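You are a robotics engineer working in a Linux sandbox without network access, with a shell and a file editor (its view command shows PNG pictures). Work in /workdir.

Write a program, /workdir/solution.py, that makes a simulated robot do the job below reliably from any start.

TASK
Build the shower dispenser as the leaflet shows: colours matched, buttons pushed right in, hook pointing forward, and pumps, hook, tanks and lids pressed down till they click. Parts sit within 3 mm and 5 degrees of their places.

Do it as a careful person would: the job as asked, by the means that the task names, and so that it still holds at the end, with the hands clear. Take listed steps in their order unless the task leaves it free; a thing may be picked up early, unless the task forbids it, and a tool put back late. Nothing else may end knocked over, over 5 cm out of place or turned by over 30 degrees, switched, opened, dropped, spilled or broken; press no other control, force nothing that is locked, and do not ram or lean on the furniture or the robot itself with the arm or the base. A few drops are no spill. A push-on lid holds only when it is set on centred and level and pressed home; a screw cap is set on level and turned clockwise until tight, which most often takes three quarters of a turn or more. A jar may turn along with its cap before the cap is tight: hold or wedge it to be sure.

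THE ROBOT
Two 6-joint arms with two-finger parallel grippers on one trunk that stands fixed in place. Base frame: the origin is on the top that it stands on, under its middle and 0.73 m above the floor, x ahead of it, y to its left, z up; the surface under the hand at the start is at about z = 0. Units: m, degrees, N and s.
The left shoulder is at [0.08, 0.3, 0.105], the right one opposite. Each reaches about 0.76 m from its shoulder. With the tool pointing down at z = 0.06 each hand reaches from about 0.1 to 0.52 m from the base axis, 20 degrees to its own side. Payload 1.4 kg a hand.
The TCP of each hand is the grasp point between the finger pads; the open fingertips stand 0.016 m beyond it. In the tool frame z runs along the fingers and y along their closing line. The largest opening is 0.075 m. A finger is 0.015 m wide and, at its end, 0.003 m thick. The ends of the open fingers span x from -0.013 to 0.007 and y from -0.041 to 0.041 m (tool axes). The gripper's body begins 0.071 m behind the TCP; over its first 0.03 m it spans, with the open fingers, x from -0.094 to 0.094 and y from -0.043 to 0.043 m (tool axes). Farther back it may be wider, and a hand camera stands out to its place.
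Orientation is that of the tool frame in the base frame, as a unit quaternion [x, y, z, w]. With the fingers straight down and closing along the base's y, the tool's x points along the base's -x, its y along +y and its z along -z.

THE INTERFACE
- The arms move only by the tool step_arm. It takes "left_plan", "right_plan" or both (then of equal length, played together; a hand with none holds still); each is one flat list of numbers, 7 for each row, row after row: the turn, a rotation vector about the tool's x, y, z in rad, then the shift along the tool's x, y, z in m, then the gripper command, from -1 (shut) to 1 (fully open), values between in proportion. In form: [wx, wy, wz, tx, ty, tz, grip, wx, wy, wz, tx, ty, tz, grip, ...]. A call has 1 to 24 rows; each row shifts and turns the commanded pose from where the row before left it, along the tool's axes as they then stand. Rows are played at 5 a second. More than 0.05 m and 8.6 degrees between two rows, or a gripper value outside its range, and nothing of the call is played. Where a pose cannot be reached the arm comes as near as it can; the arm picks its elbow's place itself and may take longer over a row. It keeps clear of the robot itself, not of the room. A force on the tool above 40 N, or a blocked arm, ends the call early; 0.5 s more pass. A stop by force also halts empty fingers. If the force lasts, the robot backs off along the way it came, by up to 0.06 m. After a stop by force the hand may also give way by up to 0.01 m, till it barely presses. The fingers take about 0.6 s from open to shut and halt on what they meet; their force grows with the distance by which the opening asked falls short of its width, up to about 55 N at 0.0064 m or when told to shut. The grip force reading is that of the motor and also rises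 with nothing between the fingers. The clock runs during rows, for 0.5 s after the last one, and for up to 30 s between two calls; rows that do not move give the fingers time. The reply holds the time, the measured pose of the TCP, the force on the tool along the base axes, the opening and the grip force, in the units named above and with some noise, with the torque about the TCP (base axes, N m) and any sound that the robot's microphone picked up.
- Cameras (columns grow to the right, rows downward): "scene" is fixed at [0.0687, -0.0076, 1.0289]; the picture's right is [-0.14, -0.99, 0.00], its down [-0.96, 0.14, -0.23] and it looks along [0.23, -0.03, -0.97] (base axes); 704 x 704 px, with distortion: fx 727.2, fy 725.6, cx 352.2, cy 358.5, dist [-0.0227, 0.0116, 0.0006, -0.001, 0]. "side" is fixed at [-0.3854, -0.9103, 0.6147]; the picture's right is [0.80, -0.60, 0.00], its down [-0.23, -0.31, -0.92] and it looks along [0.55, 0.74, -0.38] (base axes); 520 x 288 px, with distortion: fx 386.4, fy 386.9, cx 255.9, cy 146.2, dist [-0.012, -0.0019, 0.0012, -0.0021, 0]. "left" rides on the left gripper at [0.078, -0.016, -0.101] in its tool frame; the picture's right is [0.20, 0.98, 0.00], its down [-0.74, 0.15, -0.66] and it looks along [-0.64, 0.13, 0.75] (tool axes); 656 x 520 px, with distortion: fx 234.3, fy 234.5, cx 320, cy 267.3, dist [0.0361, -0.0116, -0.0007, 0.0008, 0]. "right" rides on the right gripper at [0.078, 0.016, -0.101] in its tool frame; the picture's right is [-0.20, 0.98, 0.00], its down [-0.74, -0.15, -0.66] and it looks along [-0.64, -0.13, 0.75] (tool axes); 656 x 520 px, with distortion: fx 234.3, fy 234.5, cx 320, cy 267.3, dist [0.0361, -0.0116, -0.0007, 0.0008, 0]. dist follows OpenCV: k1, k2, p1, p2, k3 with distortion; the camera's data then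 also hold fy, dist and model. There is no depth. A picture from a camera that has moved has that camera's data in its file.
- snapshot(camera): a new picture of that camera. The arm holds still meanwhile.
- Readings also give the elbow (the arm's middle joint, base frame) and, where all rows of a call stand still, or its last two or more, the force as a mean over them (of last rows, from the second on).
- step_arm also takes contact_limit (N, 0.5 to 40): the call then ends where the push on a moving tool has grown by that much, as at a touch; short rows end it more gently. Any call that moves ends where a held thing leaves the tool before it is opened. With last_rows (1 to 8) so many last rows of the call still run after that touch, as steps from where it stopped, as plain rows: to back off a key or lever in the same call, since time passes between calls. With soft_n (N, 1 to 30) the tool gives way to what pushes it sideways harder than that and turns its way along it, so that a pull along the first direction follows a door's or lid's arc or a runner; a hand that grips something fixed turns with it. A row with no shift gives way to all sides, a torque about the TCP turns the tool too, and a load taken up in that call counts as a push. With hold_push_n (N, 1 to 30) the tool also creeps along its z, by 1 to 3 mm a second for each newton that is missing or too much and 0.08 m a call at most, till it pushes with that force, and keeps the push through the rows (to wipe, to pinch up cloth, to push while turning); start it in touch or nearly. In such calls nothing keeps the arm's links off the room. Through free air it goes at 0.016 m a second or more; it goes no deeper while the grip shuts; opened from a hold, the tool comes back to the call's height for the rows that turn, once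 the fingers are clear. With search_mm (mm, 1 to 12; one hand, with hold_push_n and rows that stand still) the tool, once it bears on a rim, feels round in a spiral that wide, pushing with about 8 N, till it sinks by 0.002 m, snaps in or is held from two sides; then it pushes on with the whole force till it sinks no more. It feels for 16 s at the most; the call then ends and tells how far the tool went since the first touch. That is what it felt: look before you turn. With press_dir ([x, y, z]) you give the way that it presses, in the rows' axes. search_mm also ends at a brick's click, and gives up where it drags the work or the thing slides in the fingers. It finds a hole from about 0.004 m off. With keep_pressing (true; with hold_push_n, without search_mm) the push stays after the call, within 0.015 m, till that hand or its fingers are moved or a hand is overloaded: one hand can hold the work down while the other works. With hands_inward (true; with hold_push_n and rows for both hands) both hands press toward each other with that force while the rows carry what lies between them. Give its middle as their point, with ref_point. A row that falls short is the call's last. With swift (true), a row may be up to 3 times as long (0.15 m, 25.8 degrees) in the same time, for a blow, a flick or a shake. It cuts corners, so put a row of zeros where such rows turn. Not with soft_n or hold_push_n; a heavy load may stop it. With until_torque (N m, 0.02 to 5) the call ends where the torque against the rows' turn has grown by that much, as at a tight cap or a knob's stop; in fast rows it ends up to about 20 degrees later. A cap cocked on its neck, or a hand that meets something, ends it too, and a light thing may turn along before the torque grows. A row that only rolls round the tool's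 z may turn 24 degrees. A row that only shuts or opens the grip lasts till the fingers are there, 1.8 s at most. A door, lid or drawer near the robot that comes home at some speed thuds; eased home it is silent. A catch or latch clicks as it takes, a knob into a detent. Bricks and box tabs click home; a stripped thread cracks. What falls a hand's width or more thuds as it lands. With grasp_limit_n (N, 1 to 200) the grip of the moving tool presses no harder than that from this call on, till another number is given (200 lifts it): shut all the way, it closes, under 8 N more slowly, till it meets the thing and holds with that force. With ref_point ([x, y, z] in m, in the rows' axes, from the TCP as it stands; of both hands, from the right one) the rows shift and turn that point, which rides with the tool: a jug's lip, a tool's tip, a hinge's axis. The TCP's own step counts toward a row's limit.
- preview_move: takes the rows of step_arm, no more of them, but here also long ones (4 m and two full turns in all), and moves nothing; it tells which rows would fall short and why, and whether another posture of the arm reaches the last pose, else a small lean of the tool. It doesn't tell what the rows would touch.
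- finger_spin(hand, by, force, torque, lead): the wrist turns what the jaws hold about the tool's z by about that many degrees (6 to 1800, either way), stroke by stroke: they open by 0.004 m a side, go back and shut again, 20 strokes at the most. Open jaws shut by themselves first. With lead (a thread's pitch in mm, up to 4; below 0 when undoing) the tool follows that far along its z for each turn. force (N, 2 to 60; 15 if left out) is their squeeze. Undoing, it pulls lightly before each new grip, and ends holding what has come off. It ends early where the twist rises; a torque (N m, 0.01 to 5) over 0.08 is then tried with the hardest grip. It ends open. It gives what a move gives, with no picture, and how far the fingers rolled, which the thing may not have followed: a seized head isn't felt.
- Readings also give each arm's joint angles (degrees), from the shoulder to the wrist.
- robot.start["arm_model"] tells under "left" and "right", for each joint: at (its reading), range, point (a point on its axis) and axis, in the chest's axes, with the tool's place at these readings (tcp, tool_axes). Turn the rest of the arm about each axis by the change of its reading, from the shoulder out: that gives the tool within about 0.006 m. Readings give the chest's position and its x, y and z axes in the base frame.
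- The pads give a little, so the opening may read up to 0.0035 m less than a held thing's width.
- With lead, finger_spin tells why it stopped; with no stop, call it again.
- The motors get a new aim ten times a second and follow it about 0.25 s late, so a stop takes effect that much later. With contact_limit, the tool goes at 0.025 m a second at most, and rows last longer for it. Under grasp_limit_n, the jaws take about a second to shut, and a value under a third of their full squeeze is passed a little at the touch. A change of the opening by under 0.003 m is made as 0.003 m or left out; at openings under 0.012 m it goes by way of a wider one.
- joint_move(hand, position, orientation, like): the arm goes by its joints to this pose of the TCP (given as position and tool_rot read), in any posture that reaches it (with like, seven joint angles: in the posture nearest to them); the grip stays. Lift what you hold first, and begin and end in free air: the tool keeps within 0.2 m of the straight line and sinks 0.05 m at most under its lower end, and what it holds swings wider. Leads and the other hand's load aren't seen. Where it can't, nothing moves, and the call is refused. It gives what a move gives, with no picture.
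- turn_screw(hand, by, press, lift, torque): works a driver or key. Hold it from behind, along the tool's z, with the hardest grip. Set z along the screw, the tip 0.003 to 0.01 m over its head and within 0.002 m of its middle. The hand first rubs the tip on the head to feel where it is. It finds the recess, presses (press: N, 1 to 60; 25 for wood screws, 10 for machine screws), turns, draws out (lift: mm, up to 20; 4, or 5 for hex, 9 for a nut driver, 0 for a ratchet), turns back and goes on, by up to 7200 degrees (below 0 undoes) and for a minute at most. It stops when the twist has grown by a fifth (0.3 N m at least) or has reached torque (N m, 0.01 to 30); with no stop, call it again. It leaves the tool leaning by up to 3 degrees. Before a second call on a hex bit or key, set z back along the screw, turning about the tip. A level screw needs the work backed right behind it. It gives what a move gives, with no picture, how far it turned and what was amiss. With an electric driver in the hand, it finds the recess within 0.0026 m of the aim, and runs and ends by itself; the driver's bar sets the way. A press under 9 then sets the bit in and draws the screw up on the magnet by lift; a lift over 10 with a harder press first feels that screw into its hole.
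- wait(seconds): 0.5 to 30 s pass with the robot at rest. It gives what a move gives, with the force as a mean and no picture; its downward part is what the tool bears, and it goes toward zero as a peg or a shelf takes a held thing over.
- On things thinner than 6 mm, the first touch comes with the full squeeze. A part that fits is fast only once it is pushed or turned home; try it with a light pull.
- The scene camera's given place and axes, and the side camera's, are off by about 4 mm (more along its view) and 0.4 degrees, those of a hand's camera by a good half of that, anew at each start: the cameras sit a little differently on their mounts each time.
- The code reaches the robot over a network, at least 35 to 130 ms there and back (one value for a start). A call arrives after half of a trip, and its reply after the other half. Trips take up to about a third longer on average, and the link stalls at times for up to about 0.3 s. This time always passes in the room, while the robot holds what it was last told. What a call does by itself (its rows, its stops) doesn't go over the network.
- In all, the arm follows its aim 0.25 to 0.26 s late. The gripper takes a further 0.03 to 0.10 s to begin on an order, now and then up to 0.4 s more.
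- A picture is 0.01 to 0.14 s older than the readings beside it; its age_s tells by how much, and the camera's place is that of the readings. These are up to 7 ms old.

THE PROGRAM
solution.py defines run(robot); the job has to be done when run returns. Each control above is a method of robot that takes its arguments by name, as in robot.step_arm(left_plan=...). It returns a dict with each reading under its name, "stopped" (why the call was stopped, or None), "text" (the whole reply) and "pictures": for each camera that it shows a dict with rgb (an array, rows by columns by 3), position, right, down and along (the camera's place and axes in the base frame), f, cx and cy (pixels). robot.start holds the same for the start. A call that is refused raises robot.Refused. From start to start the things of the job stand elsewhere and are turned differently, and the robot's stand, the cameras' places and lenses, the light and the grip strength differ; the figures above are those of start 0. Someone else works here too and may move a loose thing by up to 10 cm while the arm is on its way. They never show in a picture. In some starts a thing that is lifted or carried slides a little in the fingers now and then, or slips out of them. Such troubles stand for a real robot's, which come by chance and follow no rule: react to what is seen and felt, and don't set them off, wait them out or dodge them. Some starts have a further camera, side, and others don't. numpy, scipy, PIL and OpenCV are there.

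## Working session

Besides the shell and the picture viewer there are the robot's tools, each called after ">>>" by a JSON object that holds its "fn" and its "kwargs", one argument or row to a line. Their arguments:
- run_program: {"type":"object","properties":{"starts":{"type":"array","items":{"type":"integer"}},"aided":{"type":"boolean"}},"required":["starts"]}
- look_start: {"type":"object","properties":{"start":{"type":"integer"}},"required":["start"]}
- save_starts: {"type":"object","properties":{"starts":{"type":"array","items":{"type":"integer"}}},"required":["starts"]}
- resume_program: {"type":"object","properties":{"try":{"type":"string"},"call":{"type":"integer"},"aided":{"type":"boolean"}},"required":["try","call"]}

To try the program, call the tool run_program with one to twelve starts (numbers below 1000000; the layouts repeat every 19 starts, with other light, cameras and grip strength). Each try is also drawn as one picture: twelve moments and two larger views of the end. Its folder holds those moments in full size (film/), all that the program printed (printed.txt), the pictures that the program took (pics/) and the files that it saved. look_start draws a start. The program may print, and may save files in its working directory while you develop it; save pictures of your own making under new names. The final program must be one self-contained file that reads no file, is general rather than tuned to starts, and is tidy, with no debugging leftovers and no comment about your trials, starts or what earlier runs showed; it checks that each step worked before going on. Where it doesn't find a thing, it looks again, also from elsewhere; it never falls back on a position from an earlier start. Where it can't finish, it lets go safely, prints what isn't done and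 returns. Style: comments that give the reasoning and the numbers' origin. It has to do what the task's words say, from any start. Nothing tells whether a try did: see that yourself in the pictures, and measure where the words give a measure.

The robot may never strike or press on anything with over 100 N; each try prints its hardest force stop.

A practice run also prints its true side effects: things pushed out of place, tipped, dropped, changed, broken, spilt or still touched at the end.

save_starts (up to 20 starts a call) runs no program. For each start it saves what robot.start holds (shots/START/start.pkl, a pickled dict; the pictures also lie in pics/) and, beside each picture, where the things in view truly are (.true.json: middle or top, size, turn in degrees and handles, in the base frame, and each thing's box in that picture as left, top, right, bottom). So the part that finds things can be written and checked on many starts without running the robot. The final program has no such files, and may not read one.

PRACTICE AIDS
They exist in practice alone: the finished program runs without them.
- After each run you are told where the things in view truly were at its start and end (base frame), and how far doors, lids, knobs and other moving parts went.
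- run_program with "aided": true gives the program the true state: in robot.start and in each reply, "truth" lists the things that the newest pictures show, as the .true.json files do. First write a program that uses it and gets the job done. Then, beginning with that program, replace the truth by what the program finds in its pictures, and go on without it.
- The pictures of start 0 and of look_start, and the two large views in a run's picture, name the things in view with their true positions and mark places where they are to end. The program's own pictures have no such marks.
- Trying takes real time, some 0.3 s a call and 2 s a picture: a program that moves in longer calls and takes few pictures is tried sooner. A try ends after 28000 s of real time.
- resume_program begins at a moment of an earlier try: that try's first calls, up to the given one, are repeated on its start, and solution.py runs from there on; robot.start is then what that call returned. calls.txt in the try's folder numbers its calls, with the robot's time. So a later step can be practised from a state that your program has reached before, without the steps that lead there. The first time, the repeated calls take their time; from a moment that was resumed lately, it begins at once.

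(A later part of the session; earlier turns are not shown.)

```bash
cd /workdir; ls; wc -l src/*; ls runs | tail -30
```

```text
dev
pics
runs
shots
solution.py
src
start0
v
   164 src/a_geometry.py
   201 src/b_shapes.py
   269 src/c_vision.py
   103 src/d_space.py
   114 src/e_kit.py
   263 src/f_bench.py
   242 src/g_arm.py
   213 src/h_plan.py
   565 src/i_job.py
  2134 total
018_start35
018_start38
018_start41
018_start47
019_start35
019_start38
019_start41
019_start47
020_start20
020_start24
020_start31
020_start35
021_start57
021_start59
021_start60
021_start61
021_start63
021_start64
022_start58
022_start65
022_start66
022_start67
022_start68
022_start70
022_start71
022_start72
022_start73
022_start74
022_start75
022_start80
```

```bash
cd /workdir; cat src/i_job.py
```

```text
# --------------------------------------------------------------------------
# The job.
# --------------------------------------------------------------------------

SURE = 0.5  # the body scores 0.6 to 0.9 where it is truly found
WORKSPACE = ([-140, -120, 0], [150, 130, 100])  # nothing is laid aside before or behind the body
ALOFT = [box([100, -900, 0], [900, 900, 125])]  # kept clear while tall parts may stand anywhere


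class Job:
    def __init__(self, robot):
        self.robot, self.bench, self.rng = robot, Bench(), np.random.default_rng(0)
        self.arms = [Arm(robot, hand) for hand in SIDE]
        for arm, other in zip(self.arms, self.arms[::-1]):
            arm.neighbour = other.outline(other.parked)
        self.scene = given_pose(robot.start["pictures"]["scene"])
        self.searches = self.setbacks = 0

    # ----- Getting about

    def boxes(self, arm, *without):
        return self.bench.obstacles(*without) + [one for other in self.arms if other is not arm
                                                 for one in other.outline(other.q)]

    def move(self, arm, goal, extra=()):
        boxes, load = self.boxes(arm) + list(extra), arm.load()
        for _ in range(3):
            way = route(arm.wanted, goal, lambda q: arm.gaps(q, arm.opening, boxes, load), self.rng)
            if way is not None:
                return arm.travel(way[1:])
        raise Trouble(f"the {arm.hand} arm finds no free way")

    def clear_start(self):
        """The fingers may start round the top of a standing tank: first straight up."""
        for arm in self.arms:
            lifts = arm.solve(shift(np.arange(0, 0.05, 0.005)[:, None] * Z) @ arm.tool())
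            arm.follow(lifts[limit_gap(lifts) >= min(limit_gap(arm.q), DEG) - 1e-6])
            arm.travel([READY, arm.parked])

    def viewpoints(self, arm, target, count, extra=()):
        """Postures, unlike each other, that show a point to the hand's camera from 15 to 28 cm."""
        draws = self.rng.normal(size=(8000, 7))
        along = unit(draws[:, :3] * [0.6, 0.6, 0.2] + [0.4, 0, -1])
        right = unit(np.cross(along, draws[:, 3:6]))
        eye = target - along * self.rng.uniform(0.15, 0.28, (len(draws), 1))
        # The fingers fill the picture's lower half, so the point is put above the middle.
        cameras = rigid(np.stack([right, np.cross(along, right), along], -1), eye) @ about(X, -0.3 + 0.08 * draws[:, 6])
        q = arm.solve(cameras @ inverse(arm.mount))
        in_sight = box_gaps(np.linspace(eye, target, 20, axis=1), 0, self.bench.fixtures()).min(-1) > 0
        q = q[in_sight & (limit_gap(q) > 8 * DEG)]
        q = q[arm.gaps(q, FULL_GAP, self.boxes(arm) + list(extra)).min(-1) > 0.03]
        if not len(q):
            return []
        chosen = [q[length(q - np.median(q, 0)).argmin()]]
        while len(chosen) < count:
            chosen.append(q[length((q[:, None] - chosen) * LEVER).min(1).argmax()])
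        return chosen

    # ----- Looking

    def picture(self, camera):
        return self.robot.snapshot(camera=camera)["pictures"][camera]

    @staticmethod
    def hold_view(arm, view, tool):
        """Put a hand's view at a pose of its tool, with the fingers and their load in the way."""
        view.pose, view.solids = tool @ arm.mount, placed(finger_shape(arm.gap), tool)
        if arm.part is not None:
            view.solids += placed(arm.part.shape, tool @ inverse(arm.grasp), 3 * MM)

    def register(self, arm, view):
        """Correct what is known of an arm's errors by the bench in its camera's view."""
        sigma, best = arm.uncertainty(), None
        near = np.clip(1.5 * sigma, spread(0.5, 2), spread(1.5, 6))  # how far one fit reaches
        lost = (sigma > near).any()
        for attempt in range(40 if lost else 6):
            errors = self.rng.multivariate_normal(np.zeros(15), arm.doubt) * min(attempt / 4, 1)
            tool = arm.tool() @ twist(arm.slopes() @ errors + near * self.rng.normal(size=6) * (attempt > 0))
            self.hold_view(arm, view, tool)
            found = self.bench.locate(view, near, tool)
            if found.count > (40 if lost else 12) and (best is None or found.merit > best[0].merit):
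                best = found, self.bench.body @ inverse(found.pose) @ tool
            if best is not None and best[0].score > SURE + 0.15:
                break
        # Seen from low down, the body's shaded front scores 0.4. That will do where little is in doubt.
        good = best is not None and best[0].score > (SURE if lost or best[0].count < 60 else 0.37)
        if good:
            self.hold_view(arm, view, best[1])
            found = self.bench.locate(view, spread(0.5, 2), best[1])
            arm.learn(self.bench.body @ inverse(found.pose) @ best[1], found.weight)
        self.hold_view(arm, view, arm.tool())
        return good

    def look(self, arm, doubtful=False):
        view = View(self.picture(arm.hand), arm.mount)
        self.register(arm, view)
        if arm.part is not None:
            self.find_in_hand(arm, view, doubtful)
        return view

    def find_in_hand(self, arm, view, doubtful):
        """Between flat pads a part can only slide, and turn about the closing line."""
        tool, solids = arm.tool(), self.bench.solids()
        view.solids = placed(finger_shape(arm.gap), tool)
        view.blind = np.maximum(view.blind, 0.6)  # glare may wash a face's colour out
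        guess, pads = tool @ inverse(arm.grasp), tool @ shift(PAD * Z)

        def near(pose, degrees, millimetres):
            sigma = spread([0.6, degrees, 0.6], [millimetres, 0.4, millimetres])
            return fit([view], arm.part.shape, pose, sigma, pads, solids)

        best = near(guess, 1.3, 1.2)
        # It may have been taken askew, or have slipped; but the few edges of a hidden part fit anything.
        hidden = best.count < 0.6 * len(view.edges(arm.part.shape, guess)[0])
        if not hidden and (doubtful or best.score < SURE + 0.05):
            slides = spread(0, [3, 0, 3]) * self.rng.normal(size=(19, 6))
            slipped = pads @ about(Y, np.arange(-45, 46, 5) * DEG) @ twist(slides) @ inverse(pads)
            rough = sorted((near(one @ guess, 3, 5) for one in slipped), key=lambda one: -one.merit)
            found = max((near(one.pose, 3, 2.5) for one in rough[:6]), key=lambda one: one.merit)
            lead = 0.05 if doubtful else 0.17
            if found.score > max(best.score + lead, SURE) and found.merit > best.merit + lead * (best.merit + 40):
                best = found
        self.debug = best
        if best.score > 0.35:
            arm.grasp = inverse(best.pose) @ tool
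        self.hold_view(arm, view, tool)

    def calibrate(self, arm):
        """Find the camera's place by the fingers, then the arm's errors by the body."""
        # Until then the hand may be 3 cm off, so it stays above the tallest part.
        mount, fingers, good = arm.mount, [], 0
        for q in self.viewpoints(arm, self.bench.body[:3, 3] + (DECK + 1) * MM * Z, 8, ALOFT):
            self.move(arm, q, ALOFT)
            picture = self.picture(arm.hand)
            fingers.append(View(picture, mount))
            found = fit(fingers, finger_shape(arm.gap), np.eye(4), spread(0.25, [1.7, 1.7, 3]), mount)
            arm.mount = inverse(found.pose) @ mount
            good += self.register(arm, View(picture, mount))
            if good == 4:
                return self.move(arm, arm.parked, ALOFT)
        raise Trouble(f"the {arm.hand} camera does not find the dispenser body")

    def scene_view(self):
        return View(self.picture("scene"), self.scene)

    def find_bench(self):
        view = self.scene_view()
        if not self.bench.find_body(view):
            raise Trouble("the dispenser body is not to be seen")
        # The body, standing level on the table, fixes the frame that all else is measured in.
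        found = self.bench.locate(view, spread(0.5, [5, 5, 8]), view.pose)
        self.scene = view.pose = self.bench.body @ inverse(found.pose) @ view.pose
        self.bench.find_surroundings(view)

    def park(self, but=None):
        for arm in self.arms:
            if arm is not but and not arm.is_parked():
                self.move(arm, arm.parked)

    def survey(self):
        self.park()
        view = self.scene_view()
        self.bench.review(view, False)
        return view

    def look_at(self, spot, number=1, extra=()):
        """The view from one of a spot's viewpoints, with the nearer hand that has any."""
        for arm in sorted(self.arms, key=lambda arm: length(arm.stand - spot)):
            self.park(but=arm)
            for q in self.viewpoints(arm, spot, number, extra)[-1:]:
                self.move(arm, q, extra)
                if arm.opening < FULL_GAP:
                    arm.set_fingers(FULL_GAP)
                yield self.look(arm)
                return

    def search(self, wanted):
        """Seek parts with the hands' cameras, each time from other sides."""
        bench, scene = self.bench, self.survey()
        self.searches += 1
        for part in wanted:  # one that has been handled may have dropped into its seat
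            for seat in bench.seats(part) if part.attempts and part.pose is None else []:
                face = seat[:3, 3] - 1.1 * seat[:3, :3] @ part.kind.nose
                there = [(seat @ pose, half) for pose, half in part.kind.boxes]
                for view in self.look_at(face, self.searches, ALOFT + there):
                    found = bench.in_seat(view, part, seat)
                    if found.score - bench.mistrust(part, seat) > 0.35 and found.count > 12:
                        part.seat, part.pose = seat, found.pose
        # The board is gone over in ten fields, first those that the scene camera sees least of.
        fields = carry(bench.body, np.mgrid[-80:66:145, -300:301:150, 25:26].reshape(3, -1).T * MM)
        around = np.mgrid[-70:71:14, -70:71:14, 0:1].reshape(3, -1).T * MM
        for field in sorted(fields, key=lambda field: scene.sees(field + around, bench.solids()).mean()):
            if any(part.pose is None for part in wanted):
                for view in self.look_at(field, self.searches, ALOFT):
                    bench.review(view, True)

    def lose(self, part, why):
        self.bench.ghosts.append((part.kind.name, part.pose[:3, 3]))
        part.pose = part.seat = None
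        raise Trouble(f"the {part.name} {why}")

    # ----- Taking and putting

    def hover(self, arm, station, tool, load=NO_LOAD):
        """A pose over another in which the arm has room to come and go."""
        poses = shift((station.clear(tool) + np.arange(0, 0.1, 0.01)[:, None]) * station.out) @ tool
        q = arm.solve(poses)
        within = np.minimum.accumulate(limit_gap(q)) > 2 * DEG
        within[0] = True
        room = arm.gaps(q[within], arm.opening, station.boxes, load).min(-1)
        return poses[np.minimum(room, 20 * MM).argmax()]

    @staticmethod
    @contextlib.contextmanager
    def way_out(arm, *poses):
        """At close quarters, trouble first takes the hand back by these poses."""
        try:
            yield
        except Trouble:
            with contextlib.suppress(Trouble):
                arm.ease()
                if arm.part is None and arm.opening == 0 and arm.gap > 3 * MM:
                    arm.set_fingers(arm.gap + OPENING)
            for pose in poses:
                with contextlib.suppress(Trouble):
                    arm.glide(pose, 5 * MM)
            raise

    def fetch(self, plan):
        """Bring a hand over the part, look again, and plan again until the hand is in place."""
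        part, arm = plan.part, None
        for _ in range(5):
            cost, chosen, tool, number, here = plan.pick(near=arm)
            if not np.isfinite(cost):
                raise Trouble(f"there is no way to take the {part.name}")
            width, off = part.kind.widths[number], inverse(chosen.tool()) @ tool
            if chosen is arm and across(off[:3, 3], arm.tool()[2, :3]) < 15 * MM \
                    and length(untwist(off)[:3]) < 15 * DEG:
                break
            arm = chosen
            self.park(but=arm)
            arm.opening = here.opening(arm, tool, width)
            self.move(arm, arm.solve(self.hover(arm, here, tool)))
            if part in self.bench.review(self.look(arm), True):
                self.lose(part, "is not where it was")
        else:
            raise Trouble(f"the {part.name} looks different each time")

        arm.opening = here.opening(arm, tool, width)
        with self.way_out(arm, shift(here.clear(tool) * Z) @ tool):
            arm.settle(shift((here.clear(tool) - 15 * MM) * Z) @ tool, 15 * MM * Z, Z, PAD * Z, 1.3 * MM)
            arm.glide(tool, 6 * MM)
            miss = untwist(inverse(tool) @ arm.tool())
            arm.set_fingers(0)
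            if not -5 * MM < arm.gap - width < 3 * MM:
                raise Trouble(f"the fingers did not close on the {part.name}")
            if part.kind is BUTTON and width > 30 * MM:  # the pads give by 0.7 mm
                felt = (36 if arm.gap < 36.3 * MM else 38) * MM
                part.pose = part.pose @ turns(4)[int(abs(felt - width) > MM)]
                part.bias, width = 1, felt
            # The pads centre and square the part, so only the rest of the miss stays.
            arm.grasp = inverse(part.pose) @ tool @ twist(miss * [0, 1, 0, 1, 0, 1])
            arm.part, arm.width, arm.taken_at, part.held, part.pose = part, width, tool, True, None
            arm.glide(self.hover(arm, here, tool, arm.load()))
        self.look(arm, doubtful=self.bench.may_lean(part, here.pose))
        return arm

    def deliver(self, plan, arm):
        """Take the held part to its next station, planned anew if it has shifted on the way."""
        for _ in range(3):
            station = plan.place(arm)
            pose, grasp = station.pose, arm.grasp
            if station.seat is None:
                self.move(arm, arm.solve(self.hover(arm, station, pose @ grasp, arm.load())))
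            else:
                self.move(arm, arm.solve(shift(station.lead[-1]) @ pose @ grasp))
            self.look(arm)
            far, turn = apart(grasp, arm.grasp)
            if far < 3 * MM and turn < 5 * DEG:
                break
        (self.set_down if station.seat is None else self.insert)(arm, station)
        return station

    def let_go(self, arm, station):
        part, tool = arm.part, arm.tool()
        part.pose, part.held, arm.part = tool @ inverse(arm.grasp), False, None
        arm.set_fingers(arm.width + OPENING)
        arm.opening = station.opening(arm, tool, arm.width)
        arm.glide(self.hover(arm, station, tool), 6 * MM)

    def set_down(self, arm, station):
        part, tool = arm.part, station.pose @ arm.grasp
        with self.way_out(arm, shift(station.clear(tool) * Z) @ tool):
            arm.glide(shift(8 * MM * Z) @ tool)
            arm.glide(shift(-2 * MM * Z) @ tool, 3 * MM)
            self.let_go(arm, station)
        part.pose = station.pose

    def insert(self, arm, station):
        """Peck at the seat until the part sinks in: line it up, go in lightly, else lift it off."""
        part, kind, out, pose = arm.part, arm.part.kind, station.out, station.pose
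        clearance = station.depth + 3 * MM
        back = station.lead[0] - out * clearance
        back *= min(1, 14 * MM / length(back))
        side = np.cross(out, station.seat[:3, 1])
        clicks, grasp = arm.clicks, arm.grasp
        with self.way_out(arm, *(shift(np.vstack([out * clearance, station.lead])) @ pose @ grasp)):
            for lead in station.lead[-2::-1]:
                arm.glide(shift(lead) @ pose @ grasp)
            for peck in range(9):
                # Should the camera mislead, later pecks go round its aim, 137 degrees apart.
                nudge = spin(out * peck * 137 * DEG)[:3, :3] @ side * 0.4 * kind.slack * max(peck - 1, 0) ** 0.5
                goal = shift(nudge) @ pose
                for _ in range(3):
                    gate = shift(out * clearance) @ goal @ arm.grasp
                    nose = carry(inverse(arm.grasp), kind.nose[None])[0]
                    arm.settle(gate, back, out, nose, 0.4 * kind.slack)
                    self.check_hold(arm, grasp)
                    aside = arm.aside(shift(out * clearance) @ goal @ arm.grasp, out, nose)
                    if aside < 0.6 * kind.slack:
                        break
                if aside > 2 * kind.slack:
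                    raise Trouble(f"the {part.name} cannot be lined up")
                if self.sink(arm, station, goal @ arm.grasp, nose):
                    part.seat, part.presses = station.seat, 0
                    self.let_go(arm, station)
                    if arm.clicks > clicks and kind is not BUTTON:
                        part.arrive()
                    return
                arm.glide(shift(out * clearance) @ goal @ arm.grasp, 4 * MM)
            raise Trouble(f"the {part.name} does not go into its seat")

    def sink(self, arm, station, goal, nose):
        """Go in with a few newtons. Tells whether the part is deep enough to stay."""
        def short():
            end = carry(arm.tool() @ inverse(arm.grasp), kind.nose[None]) - carry(station.pose, kind.nose[None])
            return end[0] @ station.out

        kind = arm.part.kind
        arm.nose_in(goal, 2.5 * MM)
        for force in (4, 7):
            # A button that has caught at the mouth would wedge there and lift the light body.
            if short() > 2 * MM and (kind is not BUTTON or short() < station.depth - 6 * MM):
                arm.bear(goal, -station.out, nose, force * slanted(-station.out))
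        arm.ease()
        self.check_hold(arm, arm.grasp)
        return station.depth - short() > kind.stays

    def check_hold(self, arm, grasp):
        """Look. The room at a seat was reckoned for a grasp, and does not allow for another."""
        self.look(arm)
        far, turn = apart(grasp, arm.grasp)
        if far > 6 * MM or turn > 9 * DEG:
            raise Trouble(f"the {arm.part.name} has shifted in the fingers")

    # ----- Pressing home

    def measure(self, part, view):
        """By how much a part stands proud of its seat."""
        found = self.bench.in_seat(view, part, part.seat)
        self.debug = found
        if found.score > 0.3:
            part.pose = found.pose
        elif found.count > 12 and part.kind is not HOOK:  # that one is too faint to be sure of
            self.lose(part, "is not in its seat")
        return (part.seat[:3, 3] - part.pose[:3, 3]) @ part.seat[:3, :3] @ part.kind.way

    def best_push(self, part):
        """An arm that is out already is worth something."""
        return min((Push(arm, part.kind, part.seat, self.bench.obstacles(part)) for arm in self.arms),
                   key=lambda push: push.cost + 0.5 * push.arm.is_parked())

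    def press(self, part):
        """Look how a part sits, and push it in harder step by step until it clicks."""
        push = self.best_push(part)
        if not np.isfinite(push.cost):
            raise Trouble(f"there is no room to press the {part.name}")
        arm, slides = push.arm, part.kind is BUTTON
        self.park(but=arm)
        arm.opening = push.gap + 5 * MM * (push.gap > 0)
        self.move(arm, arm.solve(push.before(push.rise)))
        proud = max(self.measure(part, self.look(arm)), 0)
        # A button has no catch: it is home if it is seen there after a push. The camera
        # errs by about 1 mm, so the more pushes there were, the more is put down to that.
        if part.presses >= (1 if slides else 3) and proud < min(1 + part.presses / 2, 2.8) * MM:
            if not slides:
                print(f"The {part.name} is down, but no click was heard.")
            return part.arrive()
        part.presses += 1
        # The robot stops at a reading of 40 N, to which some 46 N are commanded.
        forces = LIGHT * np.linspace(0.6, min(part.presses, 3), 2) if slides else (10, 18, 25, 31, 37, 43, 49)
        clicks = arm.clicks
        try:
            with self.way_out(arm, push.before(push.rise)):
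                arm.settle(push.before(push.rise - 18 * MM if push.width else proud + 5 * MM),
                           -15 * MM * push.way, push.way, push.point, 1.2 * MM)
                if push.width:
                    arm.glide(push.before(proud), 5 * MM)
                    arm.set_fingers(0)
                    if arm.gap < push.width - 6 * MM:
                        self.lose(part, "is not felt in its seat")
                arm.nose_in(push.tool, 3 * MM)
                for force in forces:
                    if arm.clicks == clicks:
                        beyond = arm.bear(push.tool, push.way, push.point, force * slanted(push.way))
                        if beyond > (6 + force / 4) * MM:  # the arm flexes by 0.12 mm for each newton
                            self.lose(part, "is not felt in its seat")
                arm.ease()
                if push.width:
                    arm.set_fingers(push.gap)
                arm.glide(push.before(push.rise), 6 * MM)
        finally:
            if arm.clicks > clicks and part.seat is not None and not slides:
                part.arrive()

    def inspect(self):
        """The later work may have jolted a button, as nothing holds them in."""
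        for view in self.look_at(carry(self.bench.body, np.array([[-60, BAY["pink"], 50]]) * MM)[0]):
            for part in self.bench.of(BUTTON):
                part.home, part.presses = False, 0
                if self.measure(part, view) < 1.8 * MM:
                    part.arrive()

    # ----- The order of work

    def unblock(self, plan, cost):
        """The plan itself, or one to lay aside a neighbour first, if that comes cheaper."""
        part, choices = plan.part, [(min(cost, 99) + plan.part.attempts, plan)]
        places = np.array([part.pose] + self.bench.seats(part))[:, :3, 3] * [1, 1, 0]
        keep_free = [box([-100, -100, 0], [100, 100, 100], shift(place)) for place in places]
        keep_free.append(box(*WORKSPACE, self.bench.body))
        for other in self.bench.others(part):
            distance = length(places - other.pose[:3, 3] * [1, 1, 0]).min()
            if other.seat is None and distance < 0.15:
                eased = min(Plan(self.bench, self.arms, part, ignore=other).pick()[0], 50 + 100 * distance)
                if eased + REGRASP < cost:
                    aside = Plan(self.bench, self.arms, other, keep_free)
                    choices.append((eased + REGRASP + aside.pick()[0], aside))
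        return min(choices, key=lambda choice: choice[0])[1]

    def advance(self, waiting):
        """Bring one of the parts of the present step nearer to being home."""
        for part in waiting:
            if part.seat is not None:
                part.attempts += 1
                return self.press(part)
        self.survey()
        plans = [Plan(self.bench, self.arms, part) for part in waiting if part.pose is not None]
        if not plans:
            self.search(waiting)
            if all(part.pose is None for part in waiting):
                raise Trouble(f"the {waiting[0].name} is not to be found")
            return
        # Between two others, the middle tank would have little room and be hard to see: it goes first.
        cost, plan = min(((plan.pick()[0], plan) for plan in plans),
                         key=lambda one: one[0] + one[1].part.attempts - 4 * (one[1].part.name == "pink tank"))
        plan.part.attempts += 1
        if not np.isfinite(cost) and plan.part.attempts % 2:  # it may lie otherwise than it seems from afar
            for view in self.look_at(plan.part.pose[:3, 3], plan.part.attempts // 2 + 1, ALOFT):
                if plan.part in self.bench.review(view, True):
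                    self.lose(plan.part, "is not where it seemed to be")
            return
        if cost + plan.part.attempts > 4 * REGRASP + 1:
            plan = self.unblock(plan, cost)
        self.convey(plan)

    def convey(self, plan):
        for _ in range(4):
            if self.deliver(plan, self.fetch(plan)) in plan.goals:
                break
            plan = Plan(self.bench, self.arms, plan.part, plan.keep_free)

    def make_way(self, part):
        """Lay a part aside if the tanks, once they stand, would bar the hands from it."""
        if part.pose is not None and part.seat is None:
            tanks = box([-20, -78, DECK], [35, 104, 170], self.bench.body)
            now, later = (Station(part.kind, part.pose, self.bench.obstacles(part) + more).costs(self.arms).min()
                          for more in ([], [tanks]))
            if later > now + 2 * REGRASP:
                self.convey(Plan(self.bench, self.arms, part, [box(*WORKSPACE, self.bench.body)]))

    def recover(self):
        """Empty the hands: what has slipped out is looked for anew, what is held is laid down."""
        for arm in self.arms:
            part = arm.part
            if part is not None and arm.gap < arm.width - 6 * MM:
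                arm.part, part.held = None, False
            elif part is not None:
                self.bench.review(self.look(arm), True)
                self.deliver(Plan(self.bench, self.arms, part, keep_free=[]), arm)

    def heed_pops(self):
        """A pop does not tell which catch has let go, so all that can be got at are pressed again."""
        for arm in self.arms:
            for part in self.bench.uppermost() if arm.pops else ():
                part.home, part.presses = False, 0 if part.kind is BUTTON else 2
            arm.pops = 0

    def attempt(self, step, *arguments):
        """Tells whether a step went well. After many setbacks the job is given up."""
        try:
            self.recover()
            step(*arguments)
            return True
        except Exception as trouble:  # also a refused call, or sums that fail on an odd picture
            self.report(trouble)
            self.setbacks += 1
            if self.setbacks > 20:
                raise Trouble("there were too many setbacks") from trouble
            return False

    def persist(self, step, *arguments):
        while not self.attempt(step, *arguments):
            pass

    def undone(self, steps=STEPS):
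        self.heed_pops()
        return [part for kind in steps for part in self.bench.of(kind) if not part.home]

    def build(self, steps):
        """Work on the earliest of these steps that is not done."""
        while undone := self.undone(steps):
            waiting = [part for part in undone if part.kind is undone[0].kind]
            if min(part.attempts for part in waiting) > 15:
                raise Trouble(f"the {waiting[0].name} does not go home")
            self.attempt(self.advance, waiting)

    def begin(self):
        self.clear_start()
        self.persist(self.find_bench)
        for arm in self.arms:
            self.persist(self.calibrate, arm)
        self.attempt(self.search, self.bench.parts)  # what is not known cannot be steered clear of

    def work(self):
        self.begin()
        self.build(STEPS[:STEPS.index(TANK)])
        for part in 2 * self.bench.parts:  # twice, in case of a setback
            self.attempt(self.make_way, part)
        self.build(STEPS)
        self.attempt(self.inspect)
        self.build(STEPS)

    def finish(self):
        """Lay down what is still held, take the hands clear, and tell how the work stands."""
        for step in (self.recover, self.recover, self.park, self.park) if self.bench.body is not None else ():
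            with contextlib.suppress(Trouble, self.robot.Refused):
                step()
        undone = ", ".join(part.name for part in self.undone())
        print(f"Not done: {undone}." if undone else "The dispenser is built.")

    def report(self, trouble):
        print(f"Setback: {trouble}.")


def run(robot):
    job = Job(robot)
    try:
        job.work()
    except Trouble as trouble:
        print(f"Stopped, as {trouble}.")
    finally:
        job.finish()
```

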